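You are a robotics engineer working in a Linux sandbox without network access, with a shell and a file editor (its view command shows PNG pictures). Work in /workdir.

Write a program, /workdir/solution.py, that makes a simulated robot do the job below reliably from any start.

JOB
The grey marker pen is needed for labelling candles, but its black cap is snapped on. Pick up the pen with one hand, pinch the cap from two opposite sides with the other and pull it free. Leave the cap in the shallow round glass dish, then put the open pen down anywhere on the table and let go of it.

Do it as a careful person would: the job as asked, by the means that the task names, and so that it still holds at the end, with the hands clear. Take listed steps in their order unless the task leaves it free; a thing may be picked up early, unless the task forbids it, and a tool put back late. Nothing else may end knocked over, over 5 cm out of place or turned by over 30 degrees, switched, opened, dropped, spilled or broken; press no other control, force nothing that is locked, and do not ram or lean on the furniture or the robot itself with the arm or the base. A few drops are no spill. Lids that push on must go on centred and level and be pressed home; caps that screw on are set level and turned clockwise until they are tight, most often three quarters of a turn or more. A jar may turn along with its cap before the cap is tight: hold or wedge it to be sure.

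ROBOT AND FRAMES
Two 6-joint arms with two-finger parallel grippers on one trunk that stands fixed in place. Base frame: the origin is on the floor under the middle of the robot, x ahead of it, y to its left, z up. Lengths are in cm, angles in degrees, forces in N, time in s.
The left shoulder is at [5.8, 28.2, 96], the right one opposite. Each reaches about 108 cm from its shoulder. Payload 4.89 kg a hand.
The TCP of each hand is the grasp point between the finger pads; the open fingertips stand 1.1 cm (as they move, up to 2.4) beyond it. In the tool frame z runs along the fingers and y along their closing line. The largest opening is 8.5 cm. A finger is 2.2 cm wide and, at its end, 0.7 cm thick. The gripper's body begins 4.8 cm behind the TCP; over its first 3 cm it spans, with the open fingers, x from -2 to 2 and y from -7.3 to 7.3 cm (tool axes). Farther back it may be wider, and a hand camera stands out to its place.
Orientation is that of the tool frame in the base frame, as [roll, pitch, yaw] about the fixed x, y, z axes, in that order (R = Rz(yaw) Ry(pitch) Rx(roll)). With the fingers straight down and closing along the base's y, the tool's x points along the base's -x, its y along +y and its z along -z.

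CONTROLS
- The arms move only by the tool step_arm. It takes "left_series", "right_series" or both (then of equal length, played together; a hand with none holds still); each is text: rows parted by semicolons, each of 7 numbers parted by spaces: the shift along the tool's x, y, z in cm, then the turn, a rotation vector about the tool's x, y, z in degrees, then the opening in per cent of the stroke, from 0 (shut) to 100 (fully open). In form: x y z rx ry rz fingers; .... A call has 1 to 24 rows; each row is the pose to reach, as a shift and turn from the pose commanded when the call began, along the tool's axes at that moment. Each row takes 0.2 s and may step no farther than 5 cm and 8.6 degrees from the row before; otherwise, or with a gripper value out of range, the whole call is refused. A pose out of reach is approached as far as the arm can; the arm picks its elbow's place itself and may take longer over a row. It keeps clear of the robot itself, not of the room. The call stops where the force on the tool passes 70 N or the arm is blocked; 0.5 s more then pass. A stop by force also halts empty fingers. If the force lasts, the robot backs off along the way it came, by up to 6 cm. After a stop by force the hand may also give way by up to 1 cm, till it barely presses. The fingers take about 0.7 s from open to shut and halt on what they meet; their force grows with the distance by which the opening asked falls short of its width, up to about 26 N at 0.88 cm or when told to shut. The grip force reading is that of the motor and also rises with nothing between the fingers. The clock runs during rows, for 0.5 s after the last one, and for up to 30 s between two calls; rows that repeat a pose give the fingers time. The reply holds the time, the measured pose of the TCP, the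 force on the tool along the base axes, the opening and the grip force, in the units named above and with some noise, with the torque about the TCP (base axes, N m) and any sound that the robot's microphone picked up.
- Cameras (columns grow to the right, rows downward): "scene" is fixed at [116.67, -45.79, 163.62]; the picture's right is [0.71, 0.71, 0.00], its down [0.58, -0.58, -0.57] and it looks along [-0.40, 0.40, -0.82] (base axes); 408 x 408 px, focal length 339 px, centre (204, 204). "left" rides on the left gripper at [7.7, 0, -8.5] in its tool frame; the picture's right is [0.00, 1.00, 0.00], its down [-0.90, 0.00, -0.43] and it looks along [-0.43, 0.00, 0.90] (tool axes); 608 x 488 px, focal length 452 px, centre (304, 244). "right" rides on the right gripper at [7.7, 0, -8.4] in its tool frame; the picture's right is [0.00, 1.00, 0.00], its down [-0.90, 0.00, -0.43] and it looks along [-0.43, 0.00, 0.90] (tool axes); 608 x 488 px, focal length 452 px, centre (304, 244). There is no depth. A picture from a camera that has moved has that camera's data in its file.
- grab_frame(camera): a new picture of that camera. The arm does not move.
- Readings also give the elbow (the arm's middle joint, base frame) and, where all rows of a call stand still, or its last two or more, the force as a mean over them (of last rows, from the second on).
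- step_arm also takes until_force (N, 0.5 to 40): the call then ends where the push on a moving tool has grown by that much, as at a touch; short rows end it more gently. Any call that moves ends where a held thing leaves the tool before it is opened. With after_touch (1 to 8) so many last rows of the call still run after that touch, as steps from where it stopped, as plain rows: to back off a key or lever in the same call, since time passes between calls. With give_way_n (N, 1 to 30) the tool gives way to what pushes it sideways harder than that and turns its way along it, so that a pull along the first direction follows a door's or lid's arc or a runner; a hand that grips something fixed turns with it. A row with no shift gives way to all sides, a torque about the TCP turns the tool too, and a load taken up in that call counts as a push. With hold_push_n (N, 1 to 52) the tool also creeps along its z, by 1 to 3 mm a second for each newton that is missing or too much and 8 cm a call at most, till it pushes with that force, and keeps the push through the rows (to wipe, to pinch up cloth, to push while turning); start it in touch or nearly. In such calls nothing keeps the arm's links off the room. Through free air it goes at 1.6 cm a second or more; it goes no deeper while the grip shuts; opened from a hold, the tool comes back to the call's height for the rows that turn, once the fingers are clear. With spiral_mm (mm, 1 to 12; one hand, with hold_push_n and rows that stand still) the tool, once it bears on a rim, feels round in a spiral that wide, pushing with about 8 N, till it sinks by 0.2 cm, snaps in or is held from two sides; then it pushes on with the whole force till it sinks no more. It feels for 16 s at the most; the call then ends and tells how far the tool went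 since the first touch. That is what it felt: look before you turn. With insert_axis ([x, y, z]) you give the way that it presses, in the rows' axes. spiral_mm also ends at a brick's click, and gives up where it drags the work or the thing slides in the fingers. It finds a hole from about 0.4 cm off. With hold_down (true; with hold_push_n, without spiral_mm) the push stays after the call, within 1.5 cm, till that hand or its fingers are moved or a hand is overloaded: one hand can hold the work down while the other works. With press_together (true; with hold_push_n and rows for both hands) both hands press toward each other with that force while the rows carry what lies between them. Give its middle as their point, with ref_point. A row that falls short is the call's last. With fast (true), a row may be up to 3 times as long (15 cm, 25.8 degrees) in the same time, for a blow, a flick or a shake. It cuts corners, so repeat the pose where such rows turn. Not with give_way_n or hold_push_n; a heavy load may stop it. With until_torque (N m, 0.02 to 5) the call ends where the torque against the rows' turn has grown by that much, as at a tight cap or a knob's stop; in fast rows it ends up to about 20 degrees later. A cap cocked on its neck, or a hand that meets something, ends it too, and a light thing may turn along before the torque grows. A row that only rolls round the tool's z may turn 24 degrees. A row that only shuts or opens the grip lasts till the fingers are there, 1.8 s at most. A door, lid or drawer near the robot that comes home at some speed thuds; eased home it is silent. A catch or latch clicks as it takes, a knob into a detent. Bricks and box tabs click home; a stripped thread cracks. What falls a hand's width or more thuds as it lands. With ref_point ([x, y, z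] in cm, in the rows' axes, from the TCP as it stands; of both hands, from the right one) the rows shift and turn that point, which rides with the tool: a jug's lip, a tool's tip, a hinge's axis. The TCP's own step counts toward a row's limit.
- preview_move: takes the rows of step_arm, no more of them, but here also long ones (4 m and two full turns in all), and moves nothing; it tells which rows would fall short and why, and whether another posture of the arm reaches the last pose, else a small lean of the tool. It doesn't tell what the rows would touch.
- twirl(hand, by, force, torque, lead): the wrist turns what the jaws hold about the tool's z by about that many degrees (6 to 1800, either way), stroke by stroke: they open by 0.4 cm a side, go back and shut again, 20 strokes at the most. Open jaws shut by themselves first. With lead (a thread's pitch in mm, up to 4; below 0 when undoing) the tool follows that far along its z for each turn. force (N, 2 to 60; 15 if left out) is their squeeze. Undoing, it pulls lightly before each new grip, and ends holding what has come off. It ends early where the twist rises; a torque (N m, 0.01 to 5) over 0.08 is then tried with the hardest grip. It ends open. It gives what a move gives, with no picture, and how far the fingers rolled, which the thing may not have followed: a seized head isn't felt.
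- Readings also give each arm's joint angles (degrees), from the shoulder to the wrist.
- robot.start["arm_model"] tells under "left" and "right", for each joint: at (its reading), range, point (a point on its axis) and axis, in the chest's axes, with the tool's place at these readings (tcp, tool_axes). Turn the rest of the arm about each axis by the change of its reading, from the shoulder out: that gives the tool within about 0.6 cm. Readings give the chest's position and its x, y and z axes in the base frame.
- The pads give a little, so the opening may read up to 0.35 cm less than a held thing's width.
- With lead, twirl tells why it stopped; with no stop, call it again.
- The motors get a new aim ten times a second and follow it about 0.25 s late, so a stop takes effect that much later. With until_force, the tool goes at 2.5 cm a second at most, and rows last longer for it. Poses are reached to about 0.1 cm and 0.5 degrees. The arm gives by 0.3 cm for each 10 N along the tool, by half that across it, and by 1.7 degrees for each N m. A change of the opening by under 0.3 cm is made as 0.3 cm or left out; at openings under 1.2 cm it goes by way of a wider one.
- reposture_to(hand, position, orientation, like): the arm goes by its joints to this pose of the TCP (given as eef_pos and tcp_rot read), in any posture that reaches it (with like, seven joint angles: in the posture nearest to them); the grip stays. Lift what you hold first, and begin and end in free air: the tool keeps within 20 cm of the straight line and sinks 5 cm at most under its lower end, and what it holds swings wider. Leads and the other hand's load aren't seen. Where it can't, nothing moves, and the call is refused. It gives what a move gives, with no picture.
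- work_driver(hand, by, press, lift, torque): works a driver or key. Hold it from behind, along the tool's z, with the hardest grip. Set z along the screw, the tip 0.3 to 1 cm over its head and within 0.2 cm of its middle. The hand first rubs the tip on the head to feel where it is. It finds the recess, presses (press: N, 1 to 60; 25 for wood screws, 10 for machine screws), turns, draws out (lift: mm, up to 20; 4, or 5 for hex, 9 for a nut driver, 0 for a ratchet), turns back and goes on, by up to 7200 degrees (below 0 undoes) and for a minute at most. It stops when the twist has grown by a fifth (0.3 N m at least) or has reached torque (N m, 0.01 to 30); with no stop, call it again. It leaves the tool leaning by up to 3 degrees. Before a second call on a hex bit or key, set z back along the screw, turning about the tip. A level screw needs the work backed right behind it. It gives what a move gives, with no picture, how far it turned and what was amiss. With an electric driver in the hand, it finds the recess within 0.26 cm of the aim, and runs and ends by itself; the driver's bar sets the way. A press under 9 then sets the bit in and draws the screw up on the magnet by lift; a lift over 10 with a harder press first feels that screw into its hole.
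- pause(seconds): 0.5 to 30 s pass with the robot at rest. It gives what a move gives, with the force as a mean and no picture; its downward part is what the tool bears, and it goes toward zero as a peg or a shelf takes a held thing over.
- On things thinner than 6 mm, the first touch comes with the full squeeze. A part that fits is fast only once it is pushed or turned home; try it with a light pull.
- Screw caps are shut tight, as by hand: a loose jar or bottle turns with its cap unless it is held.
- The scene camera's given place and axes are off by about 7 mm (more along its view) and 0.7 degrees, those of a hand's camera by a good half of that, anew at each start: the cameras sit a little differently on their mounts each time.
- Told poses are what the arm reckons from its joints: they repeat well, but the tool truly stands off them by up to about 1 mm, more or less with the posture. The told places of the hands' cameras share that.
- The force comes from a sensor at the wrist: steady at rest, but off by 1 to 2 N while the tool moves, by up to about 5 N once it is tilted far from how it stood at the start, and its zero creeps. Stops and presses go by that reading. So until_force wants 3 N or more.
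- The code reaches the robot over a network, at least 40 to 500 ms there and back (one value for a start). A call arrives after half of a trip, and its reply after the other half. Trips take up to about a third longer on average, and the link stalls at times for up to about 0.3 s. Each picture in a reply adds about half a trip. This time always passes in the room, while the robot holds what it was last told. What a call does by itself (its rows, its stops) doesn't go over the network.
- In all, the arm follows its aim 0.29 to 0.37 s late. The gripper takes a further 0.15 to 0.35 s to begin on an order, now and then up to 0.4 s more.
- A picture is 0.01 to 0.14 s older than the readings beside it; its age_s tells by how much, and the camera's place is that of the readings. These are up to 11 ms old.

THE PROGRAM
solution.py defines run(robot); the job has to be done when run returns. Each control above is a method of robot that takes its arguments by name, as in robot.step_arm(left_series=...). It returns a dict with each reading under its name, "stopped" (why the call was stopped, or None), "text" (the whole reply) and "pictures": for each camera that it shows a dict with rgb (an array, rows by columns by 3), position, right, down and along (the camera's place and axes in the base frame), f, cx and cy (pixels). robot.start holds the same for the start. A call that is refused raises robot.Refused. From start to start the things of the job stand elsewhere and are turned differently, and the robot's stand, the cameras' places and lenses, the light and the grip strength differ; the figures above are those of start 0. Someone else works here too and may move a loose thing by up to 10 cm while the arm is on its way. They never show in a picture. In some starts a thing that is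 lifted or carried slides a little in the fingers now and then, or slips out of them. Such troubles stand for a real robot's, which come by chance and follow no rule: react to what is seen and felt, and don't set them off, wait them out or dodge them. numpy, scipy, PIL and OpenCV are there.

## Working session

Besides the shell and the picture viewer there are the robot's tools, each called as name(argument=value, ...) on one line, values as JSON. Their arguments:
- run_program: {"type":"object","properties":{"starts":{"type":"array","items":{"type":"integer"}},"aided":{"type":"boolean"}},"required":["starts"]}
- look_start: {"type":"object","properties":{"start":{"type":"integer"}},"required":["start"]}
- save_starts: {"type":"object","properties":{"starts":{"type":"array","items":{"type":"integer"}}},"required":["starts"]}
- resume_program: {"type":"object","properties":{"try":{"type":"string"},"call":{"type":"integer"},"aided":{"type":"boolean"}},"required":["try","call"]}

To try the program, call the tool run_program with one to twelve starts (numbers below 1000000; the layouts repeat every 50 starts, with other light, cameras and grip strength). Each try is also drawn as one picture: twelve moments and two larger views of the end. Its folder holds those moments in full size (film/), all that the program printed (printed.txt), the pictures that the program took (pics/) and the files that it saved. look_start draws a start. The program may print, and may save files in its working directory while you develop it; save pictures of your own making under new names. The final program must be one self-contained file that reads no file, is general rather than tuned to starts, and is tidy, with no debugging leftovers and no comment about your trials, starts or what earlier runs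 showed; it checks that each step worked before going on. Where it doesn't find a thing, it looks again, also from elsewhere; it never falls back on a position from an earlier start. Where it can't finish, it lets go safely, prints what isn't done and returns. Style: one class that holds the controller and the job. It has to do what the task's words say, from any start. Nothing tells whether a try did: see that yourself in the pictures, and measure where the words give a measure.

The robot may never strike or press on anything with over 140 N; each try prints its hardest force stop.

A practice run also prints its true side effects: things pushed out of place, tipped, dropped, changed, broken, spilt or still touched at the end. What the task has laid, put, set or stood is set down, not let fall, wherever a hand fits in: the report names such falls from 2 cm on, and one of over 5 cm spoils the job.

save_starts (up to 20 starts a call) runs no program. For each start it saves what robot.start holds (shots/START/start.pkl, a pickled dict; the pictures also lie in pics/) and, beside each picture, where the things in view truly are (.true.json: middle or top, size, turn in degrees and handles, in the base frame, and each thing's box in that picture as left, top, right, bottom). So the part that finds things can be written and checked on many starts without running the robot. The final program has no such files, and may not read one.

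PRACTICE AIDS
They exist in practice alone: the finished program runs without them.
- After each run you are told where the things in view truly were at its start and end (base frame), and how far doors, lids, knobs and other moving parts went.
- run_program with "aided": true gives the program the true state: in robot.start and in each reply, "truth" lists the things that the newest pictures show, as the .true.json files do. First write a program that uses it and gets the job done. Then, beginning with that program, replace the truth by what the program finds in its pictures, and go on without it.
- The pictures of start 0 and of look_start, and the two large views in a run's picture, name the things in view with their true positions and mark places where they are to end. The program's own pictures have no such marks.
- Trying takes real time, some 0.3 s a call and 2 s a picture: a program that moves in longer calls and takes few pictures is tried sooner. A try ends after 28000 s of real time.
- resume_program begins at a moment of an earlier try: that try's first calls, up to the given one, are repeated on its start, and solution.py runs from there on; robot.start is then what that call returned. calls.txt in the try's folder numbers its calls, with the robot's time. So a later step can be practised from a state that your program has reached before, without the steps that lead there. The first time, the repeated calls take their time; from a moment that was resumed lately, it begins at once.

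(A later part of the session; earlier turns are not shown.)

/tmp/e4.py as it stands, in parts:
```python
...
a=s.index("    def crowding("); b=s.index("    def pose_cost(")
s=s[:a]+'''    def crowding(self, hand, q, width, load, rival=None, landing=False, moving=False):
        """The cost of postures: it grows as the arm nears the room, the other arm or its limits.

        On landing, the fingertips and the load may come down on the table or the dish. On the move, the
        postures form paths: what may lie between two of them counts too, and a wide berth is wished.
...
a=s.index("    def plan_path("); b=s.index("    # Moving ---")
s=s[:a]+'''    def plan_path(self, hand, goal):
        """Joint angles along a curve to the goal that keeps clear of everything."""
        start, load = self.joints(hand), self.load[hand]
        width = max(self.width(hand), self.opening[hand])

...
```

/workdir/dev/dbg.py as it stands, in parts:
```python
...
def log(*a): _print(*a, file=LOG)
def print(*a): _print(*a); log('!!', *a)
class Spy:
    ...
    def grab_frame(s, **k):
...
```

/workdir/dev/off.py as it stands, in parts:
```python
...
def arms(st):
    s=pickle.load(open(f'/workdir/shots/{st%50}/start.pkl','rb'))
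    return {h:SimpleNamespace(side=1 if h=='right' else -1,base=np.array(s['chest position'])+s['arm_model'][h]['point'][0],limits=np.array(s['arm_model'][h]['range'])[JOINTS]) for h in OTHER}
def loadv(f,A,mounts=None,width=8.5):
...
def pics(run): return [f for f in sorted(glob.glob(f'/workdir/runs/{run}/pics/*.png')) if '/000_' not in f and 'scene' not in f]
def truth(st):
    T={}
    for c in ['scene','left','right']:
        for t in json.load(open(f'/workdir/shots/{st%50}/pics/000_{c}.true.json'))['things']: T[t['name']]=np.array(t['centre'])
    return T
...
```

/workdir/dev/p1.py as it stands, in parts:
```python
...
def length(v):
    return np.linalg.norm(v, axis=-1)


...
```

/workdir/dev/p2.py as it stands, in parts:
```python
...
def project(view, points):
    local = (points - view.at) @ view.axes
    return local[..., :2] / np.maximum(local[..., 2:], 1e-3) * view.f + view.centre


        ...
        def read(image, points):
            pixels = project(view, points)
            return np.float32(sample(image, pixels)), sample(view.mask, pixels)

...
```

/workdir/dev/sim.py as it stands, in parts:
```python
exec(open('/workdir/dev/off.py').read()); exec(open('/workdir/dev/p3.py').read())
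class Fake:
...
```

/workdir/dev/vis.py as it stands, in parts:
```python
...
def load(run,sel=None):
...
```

run_program(starts=[3,4,24,29,30,31], aided=true)

```text
start 3: the program ran to its end; ended at 2143 s after 913 calls; force stops 0; side effects: none; picture: runs/038_start3/film.png
truly, at the start (base frame, cm): marker pen middle [97.0, 2.2, 85.0], turned 0.0 degrees; glass dish middle [116.9, -21.1, 76.7], turned -165.0 degrees; round scale tare key middle [81.4, -27.7, 77.8], slid to -0.0 (shut 0.0, open 0.1); round scale power key middle [81.2, -36.2, 77.8], slid to -0.0 (shut 0.0, open 0.1); tall steel jug middle [90.7, -13.6, 82.1], turned -29.0 degrees; round scale middle [87.7, -32.1, 76.9], turned -92.0 degrees; bar spoon middle [92.1, -48.9, 88.8], turned -116.0 degrees; marker cap middle [96.9, 8.0, 85.0], turned 0.0 degrees
truly, at the end (base frame, cm): marker pen middle [95.6, -49.3, 82.2], turned -114.0 degrees; glass dish middle [116.9, -21.1, 76.7], turned -165.0 degrees; bar spoon middle [92.1, -48.9, 88.8], turned -116.0 degrees; shallow plastic cup middle [81.8, -57.1, 77.1], turned -90.0 degrees; round scale power key middle [81.2, -36.2, 77.8], slid to -0.0 (shut 0.0, open 0.1); small steel jug middle [91.1, -54.2, 81.1], turned 67.0 degrees
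truly, parts that move: round scale tare key slides from 0 (shut) to 1 (open) mm: -0 at the start, -0 to -0 on the way, -0 at the end; round scale power key slides from 0 (shut) to 1 (open) mm: -0 at the start, -0 to -0 on the way, -0 at the end; thermometer trigger slides from 0 (shut) to 5 (open) mm: -0 at the start, -0 to -0 on the way, -0 at the end
Setback: the pen has slipped from the left hand.
Setback: the pen has slipped from the right hand.
Setback: there is no room or reach to take hold.
Setback: the pen is out of reach.
Setback: there is no room or reach to take hold.
Setback: the pen is out of reach.
Setback: the cap is not to be seen in the dish.
Setback: the cap is out of reach.
Setback: the cap is out of reach.
Setback: the cap is out of reach.
Setback: the open pen has slipped from the right hand.
Setback: the cap is out of reach.
Not done: the cap is not in the dish; the open pen is not put down.
end calls 913 t 2142 cpu 701

start 4: the program ran to its end; ended at 913 s after 428 calls; force stops 0; side effects: none; picture: runs/038_start4/film.png
truly, at the start (base frame, cm): marker pen middle [102.0, 7.2, 85.0], turned 0.0 degrees; glass dish middle [122.3, -15.7, 76.7], turned -99.0 degrees
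truly, at the end (base frame, cm): marker pen middle [87.8, 12.8, 76.5], turned -180.0 degrees; glass dish middle [122.3, -15.7, 76.7], turned -99.0 degrees; bar spoon middle [97.1, -43.9, 88.8], turned -116.0 degrees; shallow plastic cup middle [86.8, -52.1, 77.1], turned -90.0 degrees
truly, parts that move: round scale power key slides from 0 (shut) to 1 (open) mm: -0 at the start, -0 to -0 on the way, -0 at the end; round scale tare key slides from 0 (shut) to 1 (open) mm: -0 at the start, -0 to -0 on the way, -0 at the end; thermometer trigger slides from 0 (shut) to 5 (open) mm: -0 at the start, -0 to -0 on the way, -0 at the end
Setback: the pen has slipped from the left hand.
Setback: the pen is not where it was.
Setback: there is no room or reach to take hold.
Setback: the pen is out of reach.
end calls 428 t 912 cpu 281

start 24: the program ran to its end; ended at 1254 s after 423 calls; force stops 0; side effects: none; picture: runs/038_start24/film.png
truly, at the start (base frame, cm): marker pen middle [97.0, -2.8, 85.0], turned 0.0 degrees; glass dish middle [110.0, -29.9, 76.7], turned -90.0 degrees; round scale power key middle [81.2, -41.2, 77.8], slid to -0.0 (shut 0.0, open 0.1); round scale tare key middle [81.4, -32.7, 77.8], slid to -0.0 (shut 0.0, open 0.1); round scale middle [87.7, -37.1, 76.9], turned -92.0 degrees; tall steel jug middle [90.7, -18.6, 82.1], turned -29.0 degrees; small steel jug middle [91.1, -59.2, 81.1], turned 67.0 degrees; shallow plastic cup middle [81.8, -62.1, 77.1], turned -90.0 degrees; marker cap middle [96.9, 3.0, 85.0], turned 0.0 degrees; card stand middle [102.0, -34.8, 77.7], turned -34.0 degrees
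truly, at the end (base frame, cm): marker pen middle [83.9, 21.5, 76.5], turned -179.0 degrees; glass dish middle [110.0, -29.9, 76.7], turned -90.0 degrees; bar spoon middle [92.1, -53.9, 88.8], turned -116.0 degrees; round scale power key middle [81.2, -41.2, 77.8], slid to -0.0 (shut 0.0, open 0.1); shallow plastic cup middle [81.8, -62.1, 77.1], turned -90.0 degrees; round scale tare key middle [81.4, -32.7, 77.8], slid to -0.0 (shut 0.0, open 0.1); small steel jug middle [91.1, -59.2, 81.1], turned 67.0 degrees
truly, parts that move: round scale power key slides from 0 (shut) to 1 (open) mm: -0 at the start, -0 to -0 on the way, -0 at the end; round scale tare key slides from 0 (shut) to 1 (open) mm: -0 at the start, -0 to -0 on the way, -0 at the end; thermometer trigger slides from 0 (shut) to 5 (open) mm: -0 at the start, -0 to -0 on the way, -0 at the end
Setback: the pen has slipped from the left hand.
Setback: there is no room or reach to take hold.
Setback: the pen is out of reach.
Setback: the pen has slipped from the left hand.
Setback: the left hand has missed its grip.
Setback: the pen has slipped from the right hand.
Setback: the pen does not sit in the left hand as it did.
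Setback: the pen does not sit in the left hand as it did.
Setback: the pen does not sit in the left hand as it did.
Setback: the pen does not sit in the left hand as it did.
Setback: the pen does not sit in the left hand as it did.
Setback: the pen does not sit in the left hand as it did.
Setback: the pen does not sit in the left hand as it did.
Setback: the pen does not sit in the left hand as it did.
Setback: the pen does not sit in the left hand as it did.
Setback: the pen does not sit in the left hand as it did.
Setback: the pen does not sit in the left hand as it did.
Setback: the pen does not sit in the left hand as it did.
Setback: the pen does not sit in the left hand as it did.
Setback: the pen does not sit in the left hand as it did.
Setback: the pen does not sit in the left hand as it did.
Setback: the pen does not sit in the left hand as it did.
Setback: the pen does not sit in the left hand as it did.
Setback: the pen does not sit in the left hand as it did.
Setback: the pen does not sit in the left hand as it did.
Not done: the cap is not pulled off; the cap is not in the dish; the open pen is not put down.
end calls 423 t 1254 cpu 547

start 29: the program ran to its end; ended at 320 s after 160 calls; force stops 0; side effects: none; picture: runs/038_start29/film.png
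truly, at the start (base frame, cm): marker pen middle [102.0, 2.2, 85.0], turned 0.0 degrees; glass dish middle [115.0, -24.9, 76.7], turned -90.0 degrees; round scale tare key middle [86.4, -27.7, 77.8], slid to -0.0 (shut 0.0, open 0.1); round scale power key middle [86.2, -36.2, 77.8], slid to -0.0 (shut 0.0, open 0.1); round scale middle [92.7, -32.1, 76.9], turned -92.0 degrees; tall steel jug middle [95.7, -13.6, 82.1], turned -29.0 degrees
truly, at the end (base frame, cm): marker pen middle [90.1, 23.0, 76.5], turned -180.0 degrees; glass dish middle [114.3, -24.4, 76.7], turned -93.0 degrees; shallow plastic cup middle [86.8, -57.1, 77.1], turned -90.0 degrees; round scale power key middle [86.2, -36.2, 77.8], slid to -0.0 (shut 0.0, open 0.1)
truly, parts that move: round scale tare key slides from 0 (shut) to 1 (open) mm: -0 at the start, -0 to -0 on the way, -0 at the end; round scale power key slides from 0 (shut) to 1 (open) mm: -0 at the start, -0 to -0 on the way, -0 at the end; thermometer trigger slides from 0 (shut) to 5 (open) mm: -0 at the start, -0 to -0 on the way, -0 at the end
end calls 160 t 320 cpu 118

start 30: the program ran to its end; ended at 328 s after 171 calls; force stops 0; side effects: none; picture: runs/038_start30/film.png
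truly, at the start (base frame, cm): marker pen middle [97.0, -2.8, 85.0], turned 0.0 degrees; glass dish middle [110.0, -29.8, 76.7], turned -90.0 degrees; round scale tare key middle [81.4, -32.7, 77.8], slid to -0.0 (shut 0.0, open 0.1); marker cap middle [96.9, 3.0, 85.0], turned 0.0 degrees
truly, at the end (base frame, cm): marker pen middle [88.6, 15.0, 76.5], turned 152.0 degrees; glass dish middle [109.9, -29.7, 76.7], turned -89.0 degrees; bar spoon middle [92.1, -53.8, 88.8], turned -116.0 degrees; round scale power key middle [81.2, -41.2, 77.8], slid to -0.0 (shut 0.0, open 0.1); shallow plastic cup middle [81.9, -62.1, 77.1], turned -90.0 degrees; round scale tare key middle [81.4, -32.7, 77.8], slid to -0.0 (shut 0.0, open 0.1); small steel jug middle [91.1, -59.2, 81.1], turned 67.0 degrees
truly, parts that move: round scale tare key slides from 0 (shut) to 1 (open) mm: -0 at the start, -0 to -0 on the way, -0 at the end; round scale power key slides from 0 (shut) to 1 (open) mm: -0 at the start, -0 to -0 on the way, -0 at the end; thermometer trigger slides from 0 (shut) to 5 (open) mm: -0 at the start, -0 to -0 on the way, -0 at the end
Setback: the open pen has slipped from the left hand.
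end calls 171 t 328 cpu 122

start 31: the program ran to its end; ended at 395 s after 193 calls; force stops 0; side effects: none; picture: runs/038_start31/film.png
truly, at the start (base frame, cm): marker pen middle [97.0, 2.2, 85.0], turned 0.0 degrees; glass dish middle [110.0, -24.9, 76.7], turned -90.0 degrees; round scale tare key middle [81.4, -27.7, 77.8], slid to -0.0 (shut 0.0, open 0.1); round scale power key middle [81.2, -36.2, 77.8], slid to -0.0 (shut 0.0, open 0.1); round scale middle [87.7, -32.1, 76.9], turned -92.0 degrees; tall steel jug middle [90.7, -13.6, 82.1], turned -29.0 degrees; bar spoon middle [92.1, -48.9, 88.8], turned -116.0 degrees; shallow plastic cup middle [81.8, -57.1, 77.1], turned -90.0 degrees; small steel jug middle [91.1, -54.2, 81.1], turned 67.0 degrees; card stand middle [102.0, -29.8, 77.7], turned -34.0 degrees; wick holder middle [105.6, -14.7, 86.5], turned -78.0 degrees
truly, at the end (base frame, cm): marker pen middle [85.2, 23.0, 76.5], turned 0.0 degrees; glass dish middle [109.9, -24.7, 76.7], turned -90.0 degrees; bar spoon middle [92.1, -48.9, 88.8], turned -116.0 degrees; shallow plastic cup middle [81.8, -57.1, 77.1], turned -90.0 degrees; round scale power key middle [81.2, -36.2, 77.8], slid to -0.0 (shut 0.0, open 0.1); small steel jug middle [91.1, -54.2, 81.1], turned 67.0 degrees
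truly, parts that move: round scale tare key slides from 0 (shut) to 1 (open) mm: -0 at the start, -0 to -0 on the way, -0 at the end; round scale power key slides from 0 (shut) to 1 (open) mm: -0 at the start, -0 to -0 on the way, -0 at the end; thermometer trigger slides from 0 (shut) to 5 (open) mm: -0 at the start, -0 to -0 on the way, -0 at the end
Setback: the pen has slipped from the left hand.
Setback: the pen has slipped from the left hand.
end calls 193 t 395 cpu 154
```

```bash
cd /workdir; for r in 038_start31 038_start30 038_start24; do echo == $r; grep -v "take hold\|  table \|glance\|stays\|set the cap\|find_rim" runs/$r/log.txt | sed 's/stopped in row \([0-9]*\) ([a-z ]*): /r\1 /; s/  */ /g' | cut -c1-165 | sed -n 4,62p | awk '!/truth.*marker cap/' | head -48; done
```

```text
== 038_start31
 find_part [ 96.93 8.05 84.99 -89.38 0. ] 0.78 | pen al -0.05 ac 0.01 yaw 1 dip 0
[99 t=144] pick left the pen 10.6
 fit_pen [ 96.77 8.07 85.07 -89.39 0. ] 0.91 | pen al -0.07 ac 0.18 yaw 1 dip 0 | cap al -0.07 ac 0.15
[108 t=166] pinch left
 w 1.04 8.5 F [-0.8, 1.1, 1.5] [0.1, -0.6, 0.3]
[112 t=174] join left -0.25
 plan pass the pen [ 87.52 15.92 79.59 41.42 -0.3 -32.46 -0.27] cost 6.5
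 >> 114 left r7 the held thing left the tool; the comman ['heard: thud'] [93.15, 19.87, 91.22] F [-1.0, 0.9, 1.1] w 0.0 8.52
!! Setback: the pen has slipped from the left hand.
[114 t=186] regroup
[115 t=190] pick left the pen 10.6
 truth 118 marker pen [96.9 19. 76.5] -94.0 90
 fit_pen [80.94 19.22 76.6 1.47 -0.01] 0.35 | pen al -10.14 ac 0.64 yaw -175 dip -0 | cap al -10.16 ac 0.02
 find_part [90.89 19.49 76.56 -1.51 0.63] 0.80 | pen al -0.23 ac 0.33 yaw -178 dip 1 | cap al -0.21 ac 0.05
 fit_pen [90.98 19.48 76.51 -3.96 -0.26] 0.72 | pen al -0.13 ac 0.08 yaw -180 dip -0 | cap al -0.11 ac 0.09
[133 t=231] pinch left
 w 0.96 8.5 F [-0.9, 1.0, 0.7] [0.2, -0.1, 0.2]
[137 t=239] join left -0.25
 plan pass the pen [ 88.78 20.2 90.77 55.45 0.56 -77.55 11.9 ] cost 8.6
 >> 138 left r9 the held thing left the tool; the comman ['heard: thud'] [92.04, 24.45, 88.67] F [-1.0, 0.8, 0.4] w 0.0 8.52
!! Setback: the pen has slipped from the left hand.
[138 t=247] regroup
[139 t=251] pick left the pen 10.6
 truth 142 marker pen [89.6 22. 76.5] -58.0 90
 fit_pen [84.54 19.04 76.27 33.3 -1.07] 0.71 | pen al -0.06 ac 0.33 yaw -179 dip -1 | cap al -0.03 ac 0.24
[147 t=270] pinch left
 w 0.96 8.5 F [0.2, -0.1, 0.6] [-0.2, -0.3, -0.2]
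[151 t=278] join left -0.25
 plan pass the pen [ 87.45 15.31 79.59 42.3 0.03 -35.11 1.49] cost 5.7
 truth 156 marker pen [91.8 19.2 79.7] -47.0 89
 fit_pen [87.43 15.36 79.61 41.86 -0.41] 0.68 | pen al -0.02 ac 0.08 yaw 179 dip -1 | cap al -0.01 ac 0.11
 fit_pen [87.43 15.35 79.6 41.89 -0.34] 0.68 | pen al -0.02 ac 0.08 yaw 179 dip -1 | cap al -0.01 ac 0.11
[159 t=306] pinch right
 w 0.96 1.08 F [-0.4, 1.0, 1.3] [-1.3, -2.0, -0.4]
 >> 163 right None ['heard: pop'] [82.7, 10.98, 81.07] F [-0.8, -1.7, -0.3] w 0.96 1.08
[163 t=314] place_cap right
[166 t=327] set_down right
 >> 168 right r8 the force on the tool changed by as muc [] [109.06, -27.15, 79.16] F [-0.9, -1.9, 1.6] w 0.96 1.04
[172 t=338] inspect_dish right
 find_part [ 110.68 -27.11 76.96 -164.27 0.03] 0.85 | cap al -0.17 ac 0.15 yaw 82 dip 0
[177 t=352] lay left
 plan lay the open pen down [85.04 17.19 89. 0. -0.23] cost 1.1
[180 t=371] set_down left
 >> 182 left r8 the force on the tool changed by as much [] [85.2, 27.82, 78.54] F [0.0, 0.5, 1.2] w 0.96 3.24
 truth 189 marker pen [85.2 23. 76.5] 0.0 90
 fit_pen [85.09 17.09 76.49 89.96 1.06] 0.70 | pen al -0.11 ac 0.16 yaw 180 dip 1
!! end calls 193 t 395 cpu 154
== 038_start30
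 find_part [ 96.97 3. 85.18 -89.45 -0.01] 0.79 | pen al -0.00 ac 0.18 yaw 1 dip -0
[99 t=142] pick left the pen 10.6
 fit_pen [ 96.84 2.91 85.06 -89.45 0.08] 0.90 | pen al 0.09 ac 0.11 yaw 1 dip 0 | cap al 0.09 ac 0.08
[108 t=164] pinch left
 w 0.99 8.5 F [-0.3, 0.6, 1.0] [0.2, 0.0, 0.0]
[112 t=172] join left -0.25
 plan pass the pen [ 88.04 10.67 79.9 42.59 0.49 -30.31 0.47] cost 6.5
 truth 118 marker pen [92.2 14.4 79.8] 134.0 89
 fit_pen [88.23 10.58 79.86 43.26 0. ] 0.79 | pen al 0.29 ac 0.09 yaw -1 dip -1 | cap al 0.29 ac 0.14
 fit_pen [88.22 10.57 79.88 43.26 0.03] 0.79 | pen al 0.28 ac 0.09 yaw -1 dip -1 | cap al 0.28 ac 0.13
[121 t=208] pinch right
 w 0.99 1.13 F [0.3, 0.3, 0.4] [1.5, 0.8, 0.4]
 >> 125 right None ['heard: pop'] [83.59, 5.98, 81.34] F [1.9, 0.8, 0.4] w 0.97 1.08
[125 t=216] place_cap right
[128 t=230] set_down right
 >> 130 right r8 the force on the tool changed by as muc [] [109.5, -32.12, 79.3] F [-0.2, -0.7, 0.4] w 0.97 1.03
[134 t=240] inspect_dish right
 find_part [110.61 -32.22 77.14 16.07 -0.01] 0.83 | cap al 0.01 ac 0.15 yaw 0 dip -0
[139 t=255] lay left
 >> 141 right r15 the held thing left the tool; the comma [] [64.57, -49.16, 114.08] F [0.8, 1.0, -0.4] w 0.0 3.24
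!! Setback: the open pen has slipped from the left hand.
[141 t=266] regroup
[142 t=269] pick left the open pen 6.6
 truth 146 marker pen [94. 13.3 76.5] 137.0 90
 fit_pen [90.06 9.01 76.4 47.39 0.34] 0.86 | pen al -0.02 ac 0.13 yaw 0 dip 0
[151 t=288] pinch left
 w 0.97 3.24 F [-0.1, -0.2, 0.2] [1.2, 0.3, -0.8]
[155 t=296] lay left
 plan lay the open pen down [85.87 9.77 62.52 0. 0.34] cost 0.8
[157 t=303] set_down left
 >> 159 left r9 the force on the tool changed by as much [] [88.69, 15.24, 78.9] F [-0.4, -0.1, 0.9] w 0.97 3.24
 truth 166 marker pen [88.6 15. 76.5] 152.0 90
 fit_pen [85.8 9.73 76.51 62.21 -0.08] 0.83 | pen al -0.17 ac 0.03 yaw 0 dip -0
!! end calls 171 t 328 cpu 122
== 038_start24
 find_part [ 96.81 3.07 85.13 -89.23 0. ] 0.82 | pen al -0.08 ac 0.17 yaw 1 dip 0
[99 t=184] pick left the pen 10.6
 fit_pen [ 96.78 3.01 85.07 -89.32 -0.01] 0.92 | pen al -0.01 ac 0.17 yaw 1 dip -0 | cap al -0.01 ac 0.14
[108 t=211] pinch left
 w 0.96 8.5 F [0.3, 2.0, 3.4] [-0.6, -0.2, 0.4]
[112 t=221] join left -0.25
 plan pass the pen [ 87.9 10.65 79.69 43.31 0.29 -30.18 0.61] cost 6.7
 >> 114 left r7 the held thing left the tool; the comman ['heard: thud'] [93.25, 14.23, 90.59] F [-1.1, 0.8, 2.2] w 0.0 8.53
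!! Setback: the pen has slipped from the left hand.
[114 t=234] regroup
[115 t=238] pick left the pen 10.6
 truth 118 marker pen [98.8 8.9 76.5] -85.0 90
 fit_pen [80.56 7.09 81.22 9.37 0. ] 0.37 | pen al -12.50 ac 4.86 yaw -176 dip 0 | cap al -12.51 ac 4.76
 find_part [93.07 8.57 76.39 6.85 -0. ] 0.78 | pen al 0.07 ac 0.37 yaw -178 dip -0 | cap al 0.07 ac 0.12
 fit_pen [93.01 8.43 76.13 4.93 -0.09] 0.67 | pen al -0.01 ac 0.36 yaw 180 dip -0 | cap al 0.00 ac 0.37
[130 t=280] regroup
!! Setback: the pen is out of reach.
[130 t=280] regroup
[130 t=280] survey the pen
 find_part [92.89 8.52 76.79 3.53 -0.06] 0.79 | pen al -0.12 ac 0.29 yaw 179 dip -0
[229 t=473] pick right the pen -0.45
 fit_pen [92.89 8.46 76.49 5.01 -0.39] 0.68 | pen al -0.13 ac 0.09 yaw -180 dip -0 | cap al -0.11 ac 0.03
[238 t=503] pinch right
 w 8.49 0.99 F [-0.6, 0.4, 0.6] [-1.3, 1.6, 1.7]
[242 t=513] join right 10.6
 plan pass the pen [ 86. 12.79 83.98 81.76 1.58 -63.48 -6.94] cost 7.6
 truth 248 marker pen [87.1 18.4 83.8] 159.0 88
 fit_pen [85.84 12.64 84.09 78.6 2.3 ] 0.74 | pen al -0.10 ac 0.11 yaw 11 dip 0 | cap al -0.10 ac 0.23
 fit_pen [85.84 12.64 84.09 78.53 2.34] 0.74 | pen al -0.10 ac 0.11 yaw 11 dip 0 | cap al -0.10 ac 0.24
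[251 t=555] pinch left
 w 0.99 0.99 F [0.0, -0.8, 1.4] [-1.3, 0.2, 0.1]
[259 t=574] join left -0.25
 plan pass the pen [ 85.78 12.12 79.67 66.15 -0.23 -34.11 0.67] cost 6.0
 >> 260 left r9 the held thing left the tool; the comman [] [89.3, 22.26, 80.98] F [0.6, 0.9, 2.6] w 0.0 2.64
!! Setback: the pen has slipped from the left hand.
[260 t=582] regroup
[261 t=586] pick left the pen 10.6
 truth 264 marker pen [90.2 16.9 76.5] 158.0 90
 fit_pen [87.99 11.38 76.5 68.89 -0.57] 0.86 | pen al -0.15 ac 0.09 yaw 1 dip -1 | cap al -0.15 ac 0.05
[269 t=610] pinch left
!! Setback: the left hand has missed its grip.
[274 t=622] regroup
[275 t=626] pick left the pen 10.6
 truth 278 marker pen [90.6 16.8 76.5] 161.0 90
 fit_pen [88.62 11.18 76.52 71.17 -0.18] 0.85 | pen al -0.16 ac 0.07 yaw 0 dip -0 | cap al -0.18 ac 0.13
[283 t=646] pinch left
 w 0.96 2.64 F [-0.2, -1.1, 0.6] [-0.5, 0.7, 0.7]
[287 t=656] join left -0.25
```

```bash
cd /workdir; cp solution.py /tmp/sol_keep.py; cat > solution.py <<'E'
def run(robot):
    r=robot.start; print(r['left_gripper_width'], r['left_eef_pos'], r['stopped'], r['text'][-200:])
    r=robot.pause(seconds=1); print(r['left_gripper_width'], r['left_grip_force'])
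E
sed -n 108,116p runs/038_start31/calls.txt | tr '\n' ';'
```

```text
108 166.3 s grab_frame;109 168.1 s step_arm;110 170.4 s step_arm;111 171.7 s step_arm;112 173.9 s step_arm;113 183.7 s step_arm;114 185.6 s step_arm;115 189.5 s step_arm;116 191.0 s step_arm;
```

resume_program(try="038_start31", call=114)

```text
start 31: the program ran to its end; ended at 187 s after 1 calls; force stops 0; side effects: none; picture: runs/039_start31/film.png
truly, at the start (base frame, cm): marker pen middle [97.0, 2.2, 85.0], turned 0.0 degrees; glass dish middle [110.0, -24.9, 76.7], turned -90.0 degrees; round scale tare key middle [81.4, -27.7, 77.8], slid to -0.0 (shut 0.0, open 0.1); round scale power key middle [81.2, -36.2, 77.8], slid to -0.0 (shut 0.0, open 0.1); round scale middle [87.7, -32.1, 76.9], turned -92.0 degrees; tall steel jug middle [90.7, -13.6, 82.1], turned -29.0 degrees; bar spoon middle [92.1, -48.9, 88.8], turned -116.0 degrees; shallow plastic cup middle [81.8, -57.1, 77.1], turned -90.0 degrees; small steel jug middle [91.1, -54.2, 81.1], turned 67.0 degrees; card stand middle [102.0, -29.8, 77.7], turned -34.0 degrees; wick holder middle [105.6, -14.7, 86.5], turned -78.0 degrees
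truly, at the end (base frame, cm): marker pen middle [96.9, 19.0, 76.5], turned -94.0 degrees; glass dish middle [110.0, -24.9, 76.7], turned -90.0 degrees; marker cap middle [91.1, 19.5, 76.6], turned -94.0 degrees; small clear jar middle [108.2, 16.2, 80.3], turned -90.0 degrees; wooden pot middle [106.1, 28.4, 79.0], turned -90.0 degrees; candle middle [97.0, 3.0, 80.3], turned -90.0 degrees; white candle jar middle [116.4, 13.5, 81.1], turned -90.0 degrees; tall steel jug middle [90.7, -13.6, 82.1], turned -29.0 degrees; bar spoon middle [92.1, -48.9, 88.8], turned -116.0 degrees; wick holder middle [105.6, -14.7, 86.5], turned -78.0 degrees; wick middle [105.5, -14.5, 84.5], turned -90.0 degrees; grey candle jar middle [105.5, -14.5, 81.1], turned -90.0 degrees; shallow plastic cup middle [81.8, -57.1, 77.1], turned -90.0 degrees; round scale power key middle [81.2, -36.2, 77.8], slid to -0.0 (shut 0.0, open 0.1); small steel jug middle [91.1, -54.2, 81.1], turned 67.0 degrees; laminated recipe card middle [123.6, -11.5, 83.8], turned -90.0 degrees
truly, parts that move: round scale tare key slides from 0 (shut) to 1 (open) mm: -0 at the start, -0 to -0 on the way, -0 at the end; round scale power key slides from 0 (shut) to 1 (open) mm: -0 at the start, -0 to -0 on the way, -0 at the end; thermometer trigger slides from 0 (shut) to 5 (open) mm: -0 at the start, -0 to -0 on the way, -0 at the end
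0.0 [93.13, 19.89, 91.19] stopped in row 7 (left hand): the held thing left the tool; the commanded pose is now the measured one  95.99]
chest axes: [[1.0, -0.0001, 0.0], [0.0001, 1.0, 0.0001], [0.0, -0.0001, 1.0]]
heard: thud
stopped in row 7 (left hand): the held thing left the tool; the commanded pose is now the measured one
0.0 34.5
```

```bash
cd /workdir; cat > solution.py <<'E'
def run(robot):
    r=robot.start; print(r['left_gripper_width'], r['left_eef_pos'], r['left_tcp_rot'], r['left_joint angles'], r['left_contact_force'])
    for k in range(3):
        for c in ('left','scene'):
            print([(t['name'],t['centre'],t.get('yaw'),t.get('tilt')) for t in robot.grab_frame(camera=c)['truth'] if t['name']=='marker pen'],end=' ')
        r=robot.pause(seconds=2); print(r['left_gripper_width'], r['left_grip_force'])
E
```

```text
(no output)
```

resume_program(try="038_start31", call=113, aided=true)

```text
start 31: the program ran to its end; ended at 192 s after 9 calls; force stops 0; side effects: marker is still touched; picture: runs/040_start31/film.png
truly, at the start (base frame, cm): marker pen middle [97.0, 2.2, 85.0], turned 0.0 degrees; glass dish middle [110.0, -24.9, 76.7], turned -90.0 degrees; round scale tare key middle [81.4, -27.7, 77.8], slid to -0.0 (shut 0.0, open 0.1); round scale power key middle [81.2, -36.2, 77.8], slid to -0.0 (shut 0.0, open 0.1); round scale middle [87.7, -32.1, 76.9], turned -92.0 degrees; tall steel jug middle [90.7, -13.6, 82.1], turned -29.0 degrees; bar spoon middle [92.1, -48.9, 88.8], turned -116.0 degrees; shallow plastic cup middle [81.8, -57.1, 77.1], turned -90.0 degrees; small steel jug middle [91.1, -54.2, 81.1], turned 67.0 degrees; card stand middle [102.0, -29.8, 77.7], turned -34.0 degrees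; wick holder middle [105.6, -14.7, 86.5], turned -78.0 degrees
truly, at the end (base frame, cm): marker pen middle [90.3, 15.8, 92.8], turned 64.0 degrees; glass dish middle [110.0, -24.9, 76.7], turned -90.0 degrees; marker cap middle [85.4, 17.9, 90.5], turned 64.0 degrees; candle middle [97.0, 3.0, 80.3], turned -90.0 degrees; small clear jar middle [108.2, 16.2, 80.3], turned -90.0 degrees; wooden pot middle [106.1, 28.4, 79.0], turned -90.0 degrees; white candle jar middle [116.4, 13.5, 81.1], turned -90.0 degrees; tall steel jug middle [90.7, -13.6, 82.1], turned -29.0 degrees; wick holder middle [105.6, -14.7, 86.5], turned -78.0 degrees; wick middle [105.5, -14.5, 84.5], turned -90.0 degrees; grey candle jar middle [105.5, -14.5, 81.1], turned -90.0 degrees; bar spoon middle [92.1, -48.9, 88.8], turned -116.0 degrees; black box lid middle [130.6, 17.6, 79.6], turned -88.0 degrees; laminated recipe card middle [123.6, -11.5, 83.8], turned -90.0 degrees; black box middle [130.6, 17.6, 77.9], turned -88.0 degrees; shallow plastic cup middle [81.8, -57.1, 77.1], turned -90.0 degrees
truly, parts that move: round scale tare key slides from 0 (shut) to 1 (open) mm: -0 at the start, -0 to -0 on the way, -0 at the end; round scale power key slides from 0 (shut) to 1 (open) mm: -0 at the start, -0 to -0 on the way, -0 at the end; thermometer trigger slides from 0 (shut) to 5 (open) mm: -0 at the start, -0 to -0 on the way, -0 at the end
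1.04 [93.68, 14.17, 96.26] [174.7, 26.0, 155.4] [8.8, 51.1, 0.0, 52.5, 130.0, 88.2, -14.2] [-1.3, 0.9, 0.8]
[('marker pen', [90.3, 15.8, 92.8], 64.0, 113)] [('marker pen', [90.3, 15.8, 92.8], 64.0, 113)] 1.04 43.9
[('marker pen', [90.3, 15.8, 92.8], 64.0, 113)] [('marker pen', [90.3, 15.8, 92.8], 64.0, 113)] 1.04 44.0
[('marker pen', [90.3, 15.8, 92.8], 64.0, 113)] [('marker pen', [90.3, 15.8, 92.8], 64.0, 113)] 1.04 43.9
```

```bash
cd /workdir; cat > dev/lg2.sh <<'E'
# sh dev/lg2.sh RUN FROMCALL NLINES
grep -v "take hold\|  table \|glance\|set the cap\|find_rim\|regroup\|^  w " /workdir/runs/$1/log.txt | sed 's/stopped in row \([0-9]*\) ([a-z ]*): /r\1 /; s/  */ /g; s/the force on the tool changed[a-z ]*/touch/; s/the held thing left the tool[a-z; ]*/LEFT/' | awk -v n=$2 '/^\[/{split(substr($1,2),a," "); if (a[1]+0>=n) on=1} on' | awk '!/truth.*marker cap/ || ENVIRON["CAP"]' | cut -c1-${W:-150} | head -$3
E
sh dev/lg2.sh 038_start24 287 34; echo; CAP=1 sh dev/lg2.sh 038_start3 112 100 | grep -v "pass the pen\|truth.*marker pen"
```

```text
[287 t=656] join left -0.25
 plan pass the pen [ 86.23 13.13 82.28 57.5 0.06 -60.25 9.86] cost 6.8
 truth 292 marker pen [89.5 18.2 82.2] 148.0 90
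 fit_pen [86.36 13.18 82.28 58.26 0.49] 0.78 | pen al -0.03 ac 0.09 yaw 0 dip 0 | cap al -0.09 ac 0.11
 fit_pen [86.35 13.18 82.3 58.23 0.69] 0.78 | pen al -0.04 ac 0.09 yaw 0 dip 1 | cap al -0.09 ac 0.12
[295 t=689] pinch right
 >> 299 right r10 LEFT['heard: pop, thud'] [83.73, 8.65, 83.7] F [-0.9, -2.2, 2.7] w 0.96 0.0
!! Setback: the pen has slipped from the right hand.
[299 t=698] join left -0.25
 plan pass the pen [ 86.02 12.88 82.07 57.14 -0.33 -60.15 9.61] cost 5.3
 truth 303 marker pen [89.3 17.8 82.1] 146.0 91
 fit_pen [85.98 12.91 82.05 56.42 -0.74] 0.47 | pen al -0.03 ac 0.12 yaw 0 dip 0 | cap al -8.95 ac 6.51
 fit_pen [85.98 12.9 82.05 56.45 -0.78] 0.47 | pen al -0.03 ac 0.12 yaw 0 dip 0 | cap al -8.96 ac 6.51
!! Setback: the pen does not sit in the left hand as it did.
[305 t=724] join left -0.25
 plan pass the pen [ 86.25 13.35 82.24 57.23 -0.08 -60.45 10.25] cost 5.5
 truth 309 marker pen [89.4 18.2 82.3] 147.0 90
 fit_pen [86.19 13.32 82.29 57.02 0.11] 0.49 | pen al -0.04 ac 0.04 yaw 0 dip 0 | cap al -8.61 ac 6.54
 fit_pen [86.19 13.32 82.29 57.04 0.11] 0.49 | pen al -0.04 ac 0.04 yaw 0 dip 0 | cap al -8.61 ac 6.53
!! Setback: the pen does not sit in the left hand as it did.
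[311 t=750] join left -0.25
 plan pass the pen [ 86.31 13.41 82.4 57.33 0.15 -60.61 10.24] cost 5.6
 truth 315 marker pen [89.6 18.4 82.4] 148.0 90
 fit_pen [85.78 12.62 82.4 57.46 0.45] 0.45 | pen al -1.13 ac 0.12 yaw -1 dip 0 | cap al -9.48 ac 6.57
 fit_pen [85.77 12.61 82.41 57.4 0.5 ] 0.45 | pen al -1.14 ac 0.11 yaw -1 dip 1 | cap al -9.49 ac 6.58
!! slid 1.0 [-0.57 -0.8 -0.01 -0.05 -0.03]
!! Setback: the pen does not sit in the left hand as it did.
[317 t=777] join left -0.25
 plan pass the pen [ 85.8 13.01 79.33 65.56 -0.05 -26.39 -2.4 ] cost 6.3
 truth 321 marker pen [88.7 19.3 79.3] 155.0 91
 fit_pen [85.87 13.02 79.24 65.78 -0.71] 0.46 | pen al -1.08 ac 0.03 yaw 1 dip 0 | cap al -9.33 ac 3.25
 fit_pen [86.28 13.99 79.25 65.57 0.01] 0.47 | pen al -0.04 ac 0.05 yaw 1 dip 1 | cap al -8.31 ac 3.16
!! slid 1.1 [ 0.47 0.97 -0.06 -0.04 0.22]
!! Setback: the pen does not sit in the left hand as it did.

[118 t=253] pinch left
[126 t=277] join left 10.4
 >> 127 left r11 LEFT['heard: thud'] [90.52, 25.05, 94.2] F [-0.6, -0.2, -0.7] w 0.0 2.63
!! Setback: the pen has slipped from the left hand.
[128 t=293] pick right the pen 10.6
 truth 132 marker cap [89.7 25.9 76.6] -29.0 90
 fit_pen [ 89.76 26.07 76.32 -118.91 -0.37] 0.86 | pen al -0.15 ac 0.20 yaw 0 dip -0 | cap al -0.18 ac 0.28
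[137 t=314] pinch right
[141 t=325] join right -0.45
 >> 142 right r7 LEFT['heard: thud'] [86.51, 15.3, 84.96] F [1.4, -1.0, 0.6] w 0.0 0.0
!! Setback: the pen has slipped from the right hand.
[143 t=337] pick right the pen 10.6
 truth 146 marker cap [89.4 25.1 76.6] 171.0 90
 fit_pen [ 89.24 25.41 76.15 -98.06 -0.08] 0.75 | pen al -0.24 ac 0.40 yaw -179 dip -0 | cap al -0.28 ac 0.50
!! Setback: the pen is out of reach.
[148 t=345] survey the pen
 find_part [ 89.24 25.11 76.65 -97.98 0. ] 0.84 | pen al 0.05 ac 0.22 yaw -179 dip 0
[248 t=545] pick right the pen 10.6
 fit_pen [ 89.25 25.45 76.13 -98.02 0. ] 0.75 | pen al -0.28 ac 0.42 yaw -179 dip 0 | cap al -0.32 ac 0.51
!! Setback: the pen is out of reach.
[254 t=564] survey the pen
 find_part [ 89.21 25.09 76.69 -98.11 0.01] 0.83 | pen al 0.08 ac 0.27 yaw -179 dip 0
[354 t=762] pick right the pen 10.6
 fit_pen [ 89.26 25.41 76.11 -98.1 -0.01] 0.75 | pen al -0.25 ac 0.44 yaw -179 dip -0 | cap al -0.29 ac 0.53
[363 t=788] pinch right
[367 t=798] join right -0.45
 truth 371 marker cap [83.2 6.6 83.6] 2.0 93
 fit_pen [ 83.14 6.75 83.47 -84.48 -3.29] 0.66 | pen al -0.19 ac 0.14 yaw 4 dip -0 | cap al -0.15 ac 0.05
 fit_pen [ 83.14 6.75 83.46 -84.44 -3.3 ] 0.66 | pen al -0.18 ac 0.13 yaw 4 dip -0 | cap al -0.15 ac 0.05
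[374 t=831] pinch left
[381 t=851] join left 10.4
 truth 386 marker cap [93.5 12.7 94.7] -59.0 95
 fit_pen [ 93.53 12.82 94.57 -147.21 -5.58] 0.79 | pen al -0.09 ac 0.18 yaw 2 dip -1 | cap al -0.10 ac 0.14
 fit_pen [ 93.53 12.81 94.58 -147.16 -5.49] 0.79 | pen al -0.08 ac 0.17 yaw 2 dip -0 | cap al -0.09 ac 0.13
[389 t=891] pinch right
 >> 393 left None ['heard: pop'] [97.51, 16.14, 95.6] F [-1.1, 1.2, 0.4] w 1.08 1.04
[393 t=901] hang_cap left
[393 t=901] thread left
 truth 394 marker cap [97.2 15.1 94.3] -60.0 95
 sight [93.8 13.86 95.94] moved [-0.03 -0.1 -0.06]
 truth 396 marker cap [96.1 14.5 94.4] -60.0 95
 sight [93.87 13.86 95.95] moved [-0.06 0.05 0.03]
 sight [93.8 13.88 95.92] moved [ 0.06 -0.08 -0.04]
 >> 402 left r11 touch[] [93.73, 13.86, 95.94] F [-0.3, 2.0, -0.2] w 1.01 1.04
[408 t=938] tip_cap
 plan tip the cap into the dish [117.22 -20.84 20.91 1.69 3.78 28.56 43.91 -0.07] cost 5.0
 truth 411 marker cap [115.4 -21.6 85.8] -92.0 118
 stays 1 True 0.29
 truth 417 marker cap [116.4 -21.2 78.2] -105.0 145
 find_part [119.36 -14.93 80.9 16.4 -0.04] 0.67 | cap al 4.61 ac 5.84 yaw -149 dip 55
[419 t=967] inspect_dish right
 stays 2 True 0.67
 find_part [116.12 -21.1 78.36 15.97 57.09] 0.73 | cap al -0.27 ac 0.21 yaw -149 dip 112
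!! Setback: the cap is not to be seen in the dish.
[423 t=982] survey the cap
 find_part [125.68 30. 76.43 178.84 0. ] 0.72 
!! Setback: the cap is out of reach.
[521 t=1232] survey the cap
```

```bash
cd /workdir; grep -h "  table " runs/03[458]*/log.txt | awk '{printf "%s ",$2}'; echo; grep -A6 "^\[261 " runs/038_start24/log.txt | grep "take hold"; cat > /tmp/t14.py <<'E'
exec(open('dev/off.py').read())
def crops(run,pt,n,first=0,size=70,k=3,dmax=30):
    out=[]
    for f in pics(run)[first:]:
        j=json.load(open(f[:-4]+'.json')); v=SimpleNamespace(at=np.array(j['position']),axes=np.column_stack([j['right'],j['down'],j['along']]),f=j['f'],centre=np.array([j['cx'],j['cy']]))
        u=project(v,np.array(pt)).astype(int)
        if length(v.at-pt)<dmax and 40<u[0]<570 and 40<u[1]<300:
            im=cv2.copyMakeBorder(cv2.imread(f),size,size,size,size,0)[u[1]:u[1]+2*size,u[0]:u[0]+2*size]; im=cv2.resize(im,None,fx=k,fy=k,interpolation=cv2.INTER_CUBIC)
            im=np.uint8(255*(im/255)**0.7); cv2.putText(im,f[-13:-4],(5,15),0,0.5,(0,0,255),1); out.append(im)
            if len(out)==n: break
    return out
if __name__=='__main__':
    a=crops('034_start4',[102.2,35.4,76.6],5,58,k=2)+crops('038_start3',[116.4,-21.2,78.2],5,170,k=2,dmax=36)
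    while len(a)<10: a.append(a[0]*0)
    cv2.imwrite('/tmp/m.png',np.vstack([np.hstack(a[:5]),np.hstack(a[5:])]))
E
python3 /tmp/t14.py
```

```text
76.20 76.23 76.09 76.16 76.13 76.20 76.04 76.20 76.11 76.27 76.12 76.12 76.20 76.14 76.24 76.23 76.16 76.16 76.10 76.10 76.06 76.04 76.18 76.24 76.13 76.09 76.27 76.09 
  plan take hold [-0.    0.    4.83 -0.  ] cost 3.0
```

View /tmp/m.png

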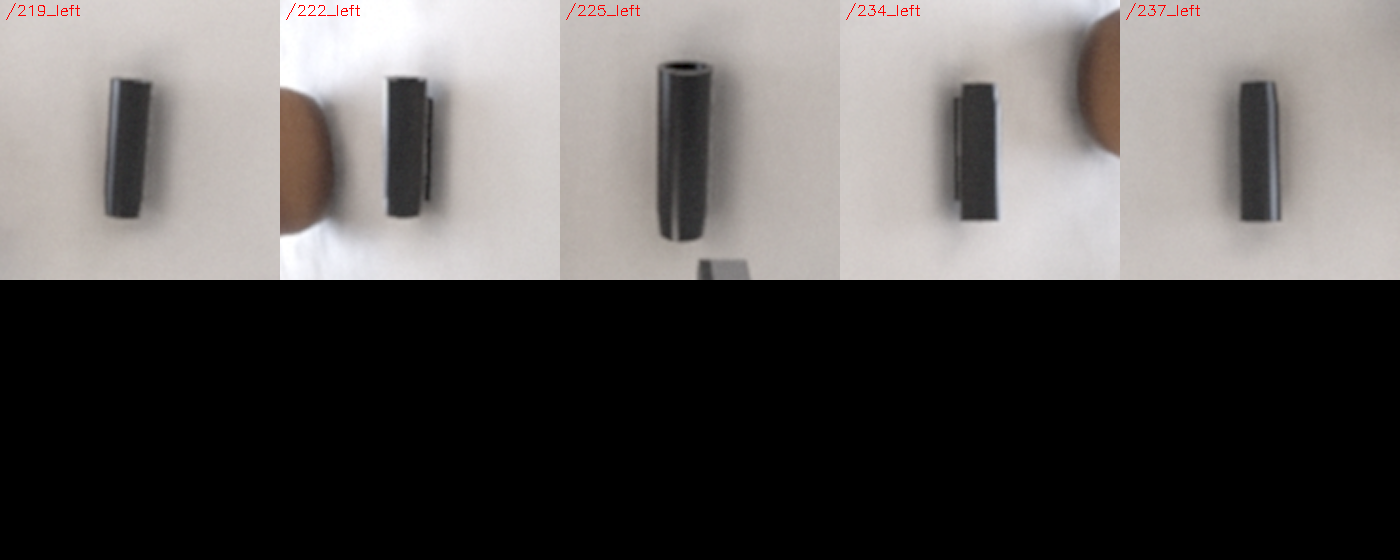

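```bash
cd /workdir; cat > /tmp/t15.py <<'E'
exec(open('/tmp/t14.py').read().split("if __name__")[0])
fs=pics('038_start3'); n=[i for i,f in enumerate(fs) if 540<int(os.path.basename(f).split('_')[0])<600]
a=crops('038_start3',[116.4,-21.2,77.5],40,150,size=80,k=1.6,dmax=40); print(len(a))
cv2.imwrite('/tmp/m.png',np.hstack(a[:5]))
E
python3 /tmp/t15.py; cat dev/fits.py
```

```text
4
exec(open('/workdir/dev/off.py').read())
def fits(run):
    st=int(run.split('start')[1]); A=arms(st); out=[]
    for name,vs,args,res,seen in pickle.load(open(f'/workdir/runs/{run}/fits.pkl','rb')):
        out.append(SimpleNamespace(run=run,name=name,vs=vs,args=args,res=res,seen=seen,A=A,n=vs[-1][0]))
    return out
def views(F):
    V=[]
    for n,h,m,q in F.vs:
        grabs=[int(l.split()[0]) for l in open(f'/workdir/runs/{F.run}/calls.txt') if 'grab' in l]
        f=[p for p in sorted(glob.glob(f'/workdir/runs/{F.run}/pics/*.png'),key=lambda p:int(p.split('/')[-1].split('_')[0])) if '/000_' not in p][grabs.index(n)]
        j=json.load(open(f[:-4]+'.json')); j['rgb']=cv2.imread(f)[...,::-1].copy()
        v=make_view(h,j,m,[robot_shape(F.A[k],*q[k],None) for k in OTHER]); v.rgb=j['rgb']; v.n=n; V.append(v)
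    return V
def true_pose(F,span):
    T=F.seen; p=T.get('marker pen'); c=T.get('marker cap')
    p=p if p and p[0]>F.n-4 else None; c=c if c and c[0]>F.n-4 else None
    if span==CAP: return None if c is None else np.r_[c[1],c[2]-90,90-c[3]]
    if p is None: return None
    if span==PEN and c: ax=unit(p[1]-c[1]); ax=heading(yaw_dip(ax)[0],(yaw_dip(ax)[1]+90-p[3])/2)
    elif span==PEN: ax=heading(F.res[0][3],90-p[3])
    else: ax=heading(p[2]-90 if abs((p[2]-90-F.res[0][3]+180)%360-180)<4 else F.res[0][3],90-p[3])
    return np.r_[p[1]-5.8*ax,yaw_dip(ax)]
def overlay(v,pens,span,k=2,mask=True):
    im=cv2.resize(v.rgb[...,::-1],None,fx=k,fy=k,interpolation=cv2.INTER_CUBIC)
    if mask:
        cs,_=cv2.findContours(cv2.resize(v.mask,None,fx=k,fy=k,interpolation=cv2.INTER_NEAREST),cv2.RETR_LIST,cv2.CHAIN_APPROX_NONE); cv2.drawContours(im,cs,-1,(255,0,255),1)
    for pen,col in pens:
        if pen is None: continue
        ax=heading(*pen[3:])
        for a,b in ((span[0],min(1.85,span[1])),(1.85,span[1])):
            P=pen[:3]+np.array([a,b])[:,None]*ax; side=unit(np.cross(ax,P[0]-v.at))*0.55
            px=(project(v,np.array([P[0]+side,P[1]+side,P[1]-side,P[0]-side]))+.5)*k-.5
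            cv2.polylines(im,[np.int32(px*16)],True,col,1,cv2.LINE_AA,4)
    return im
```

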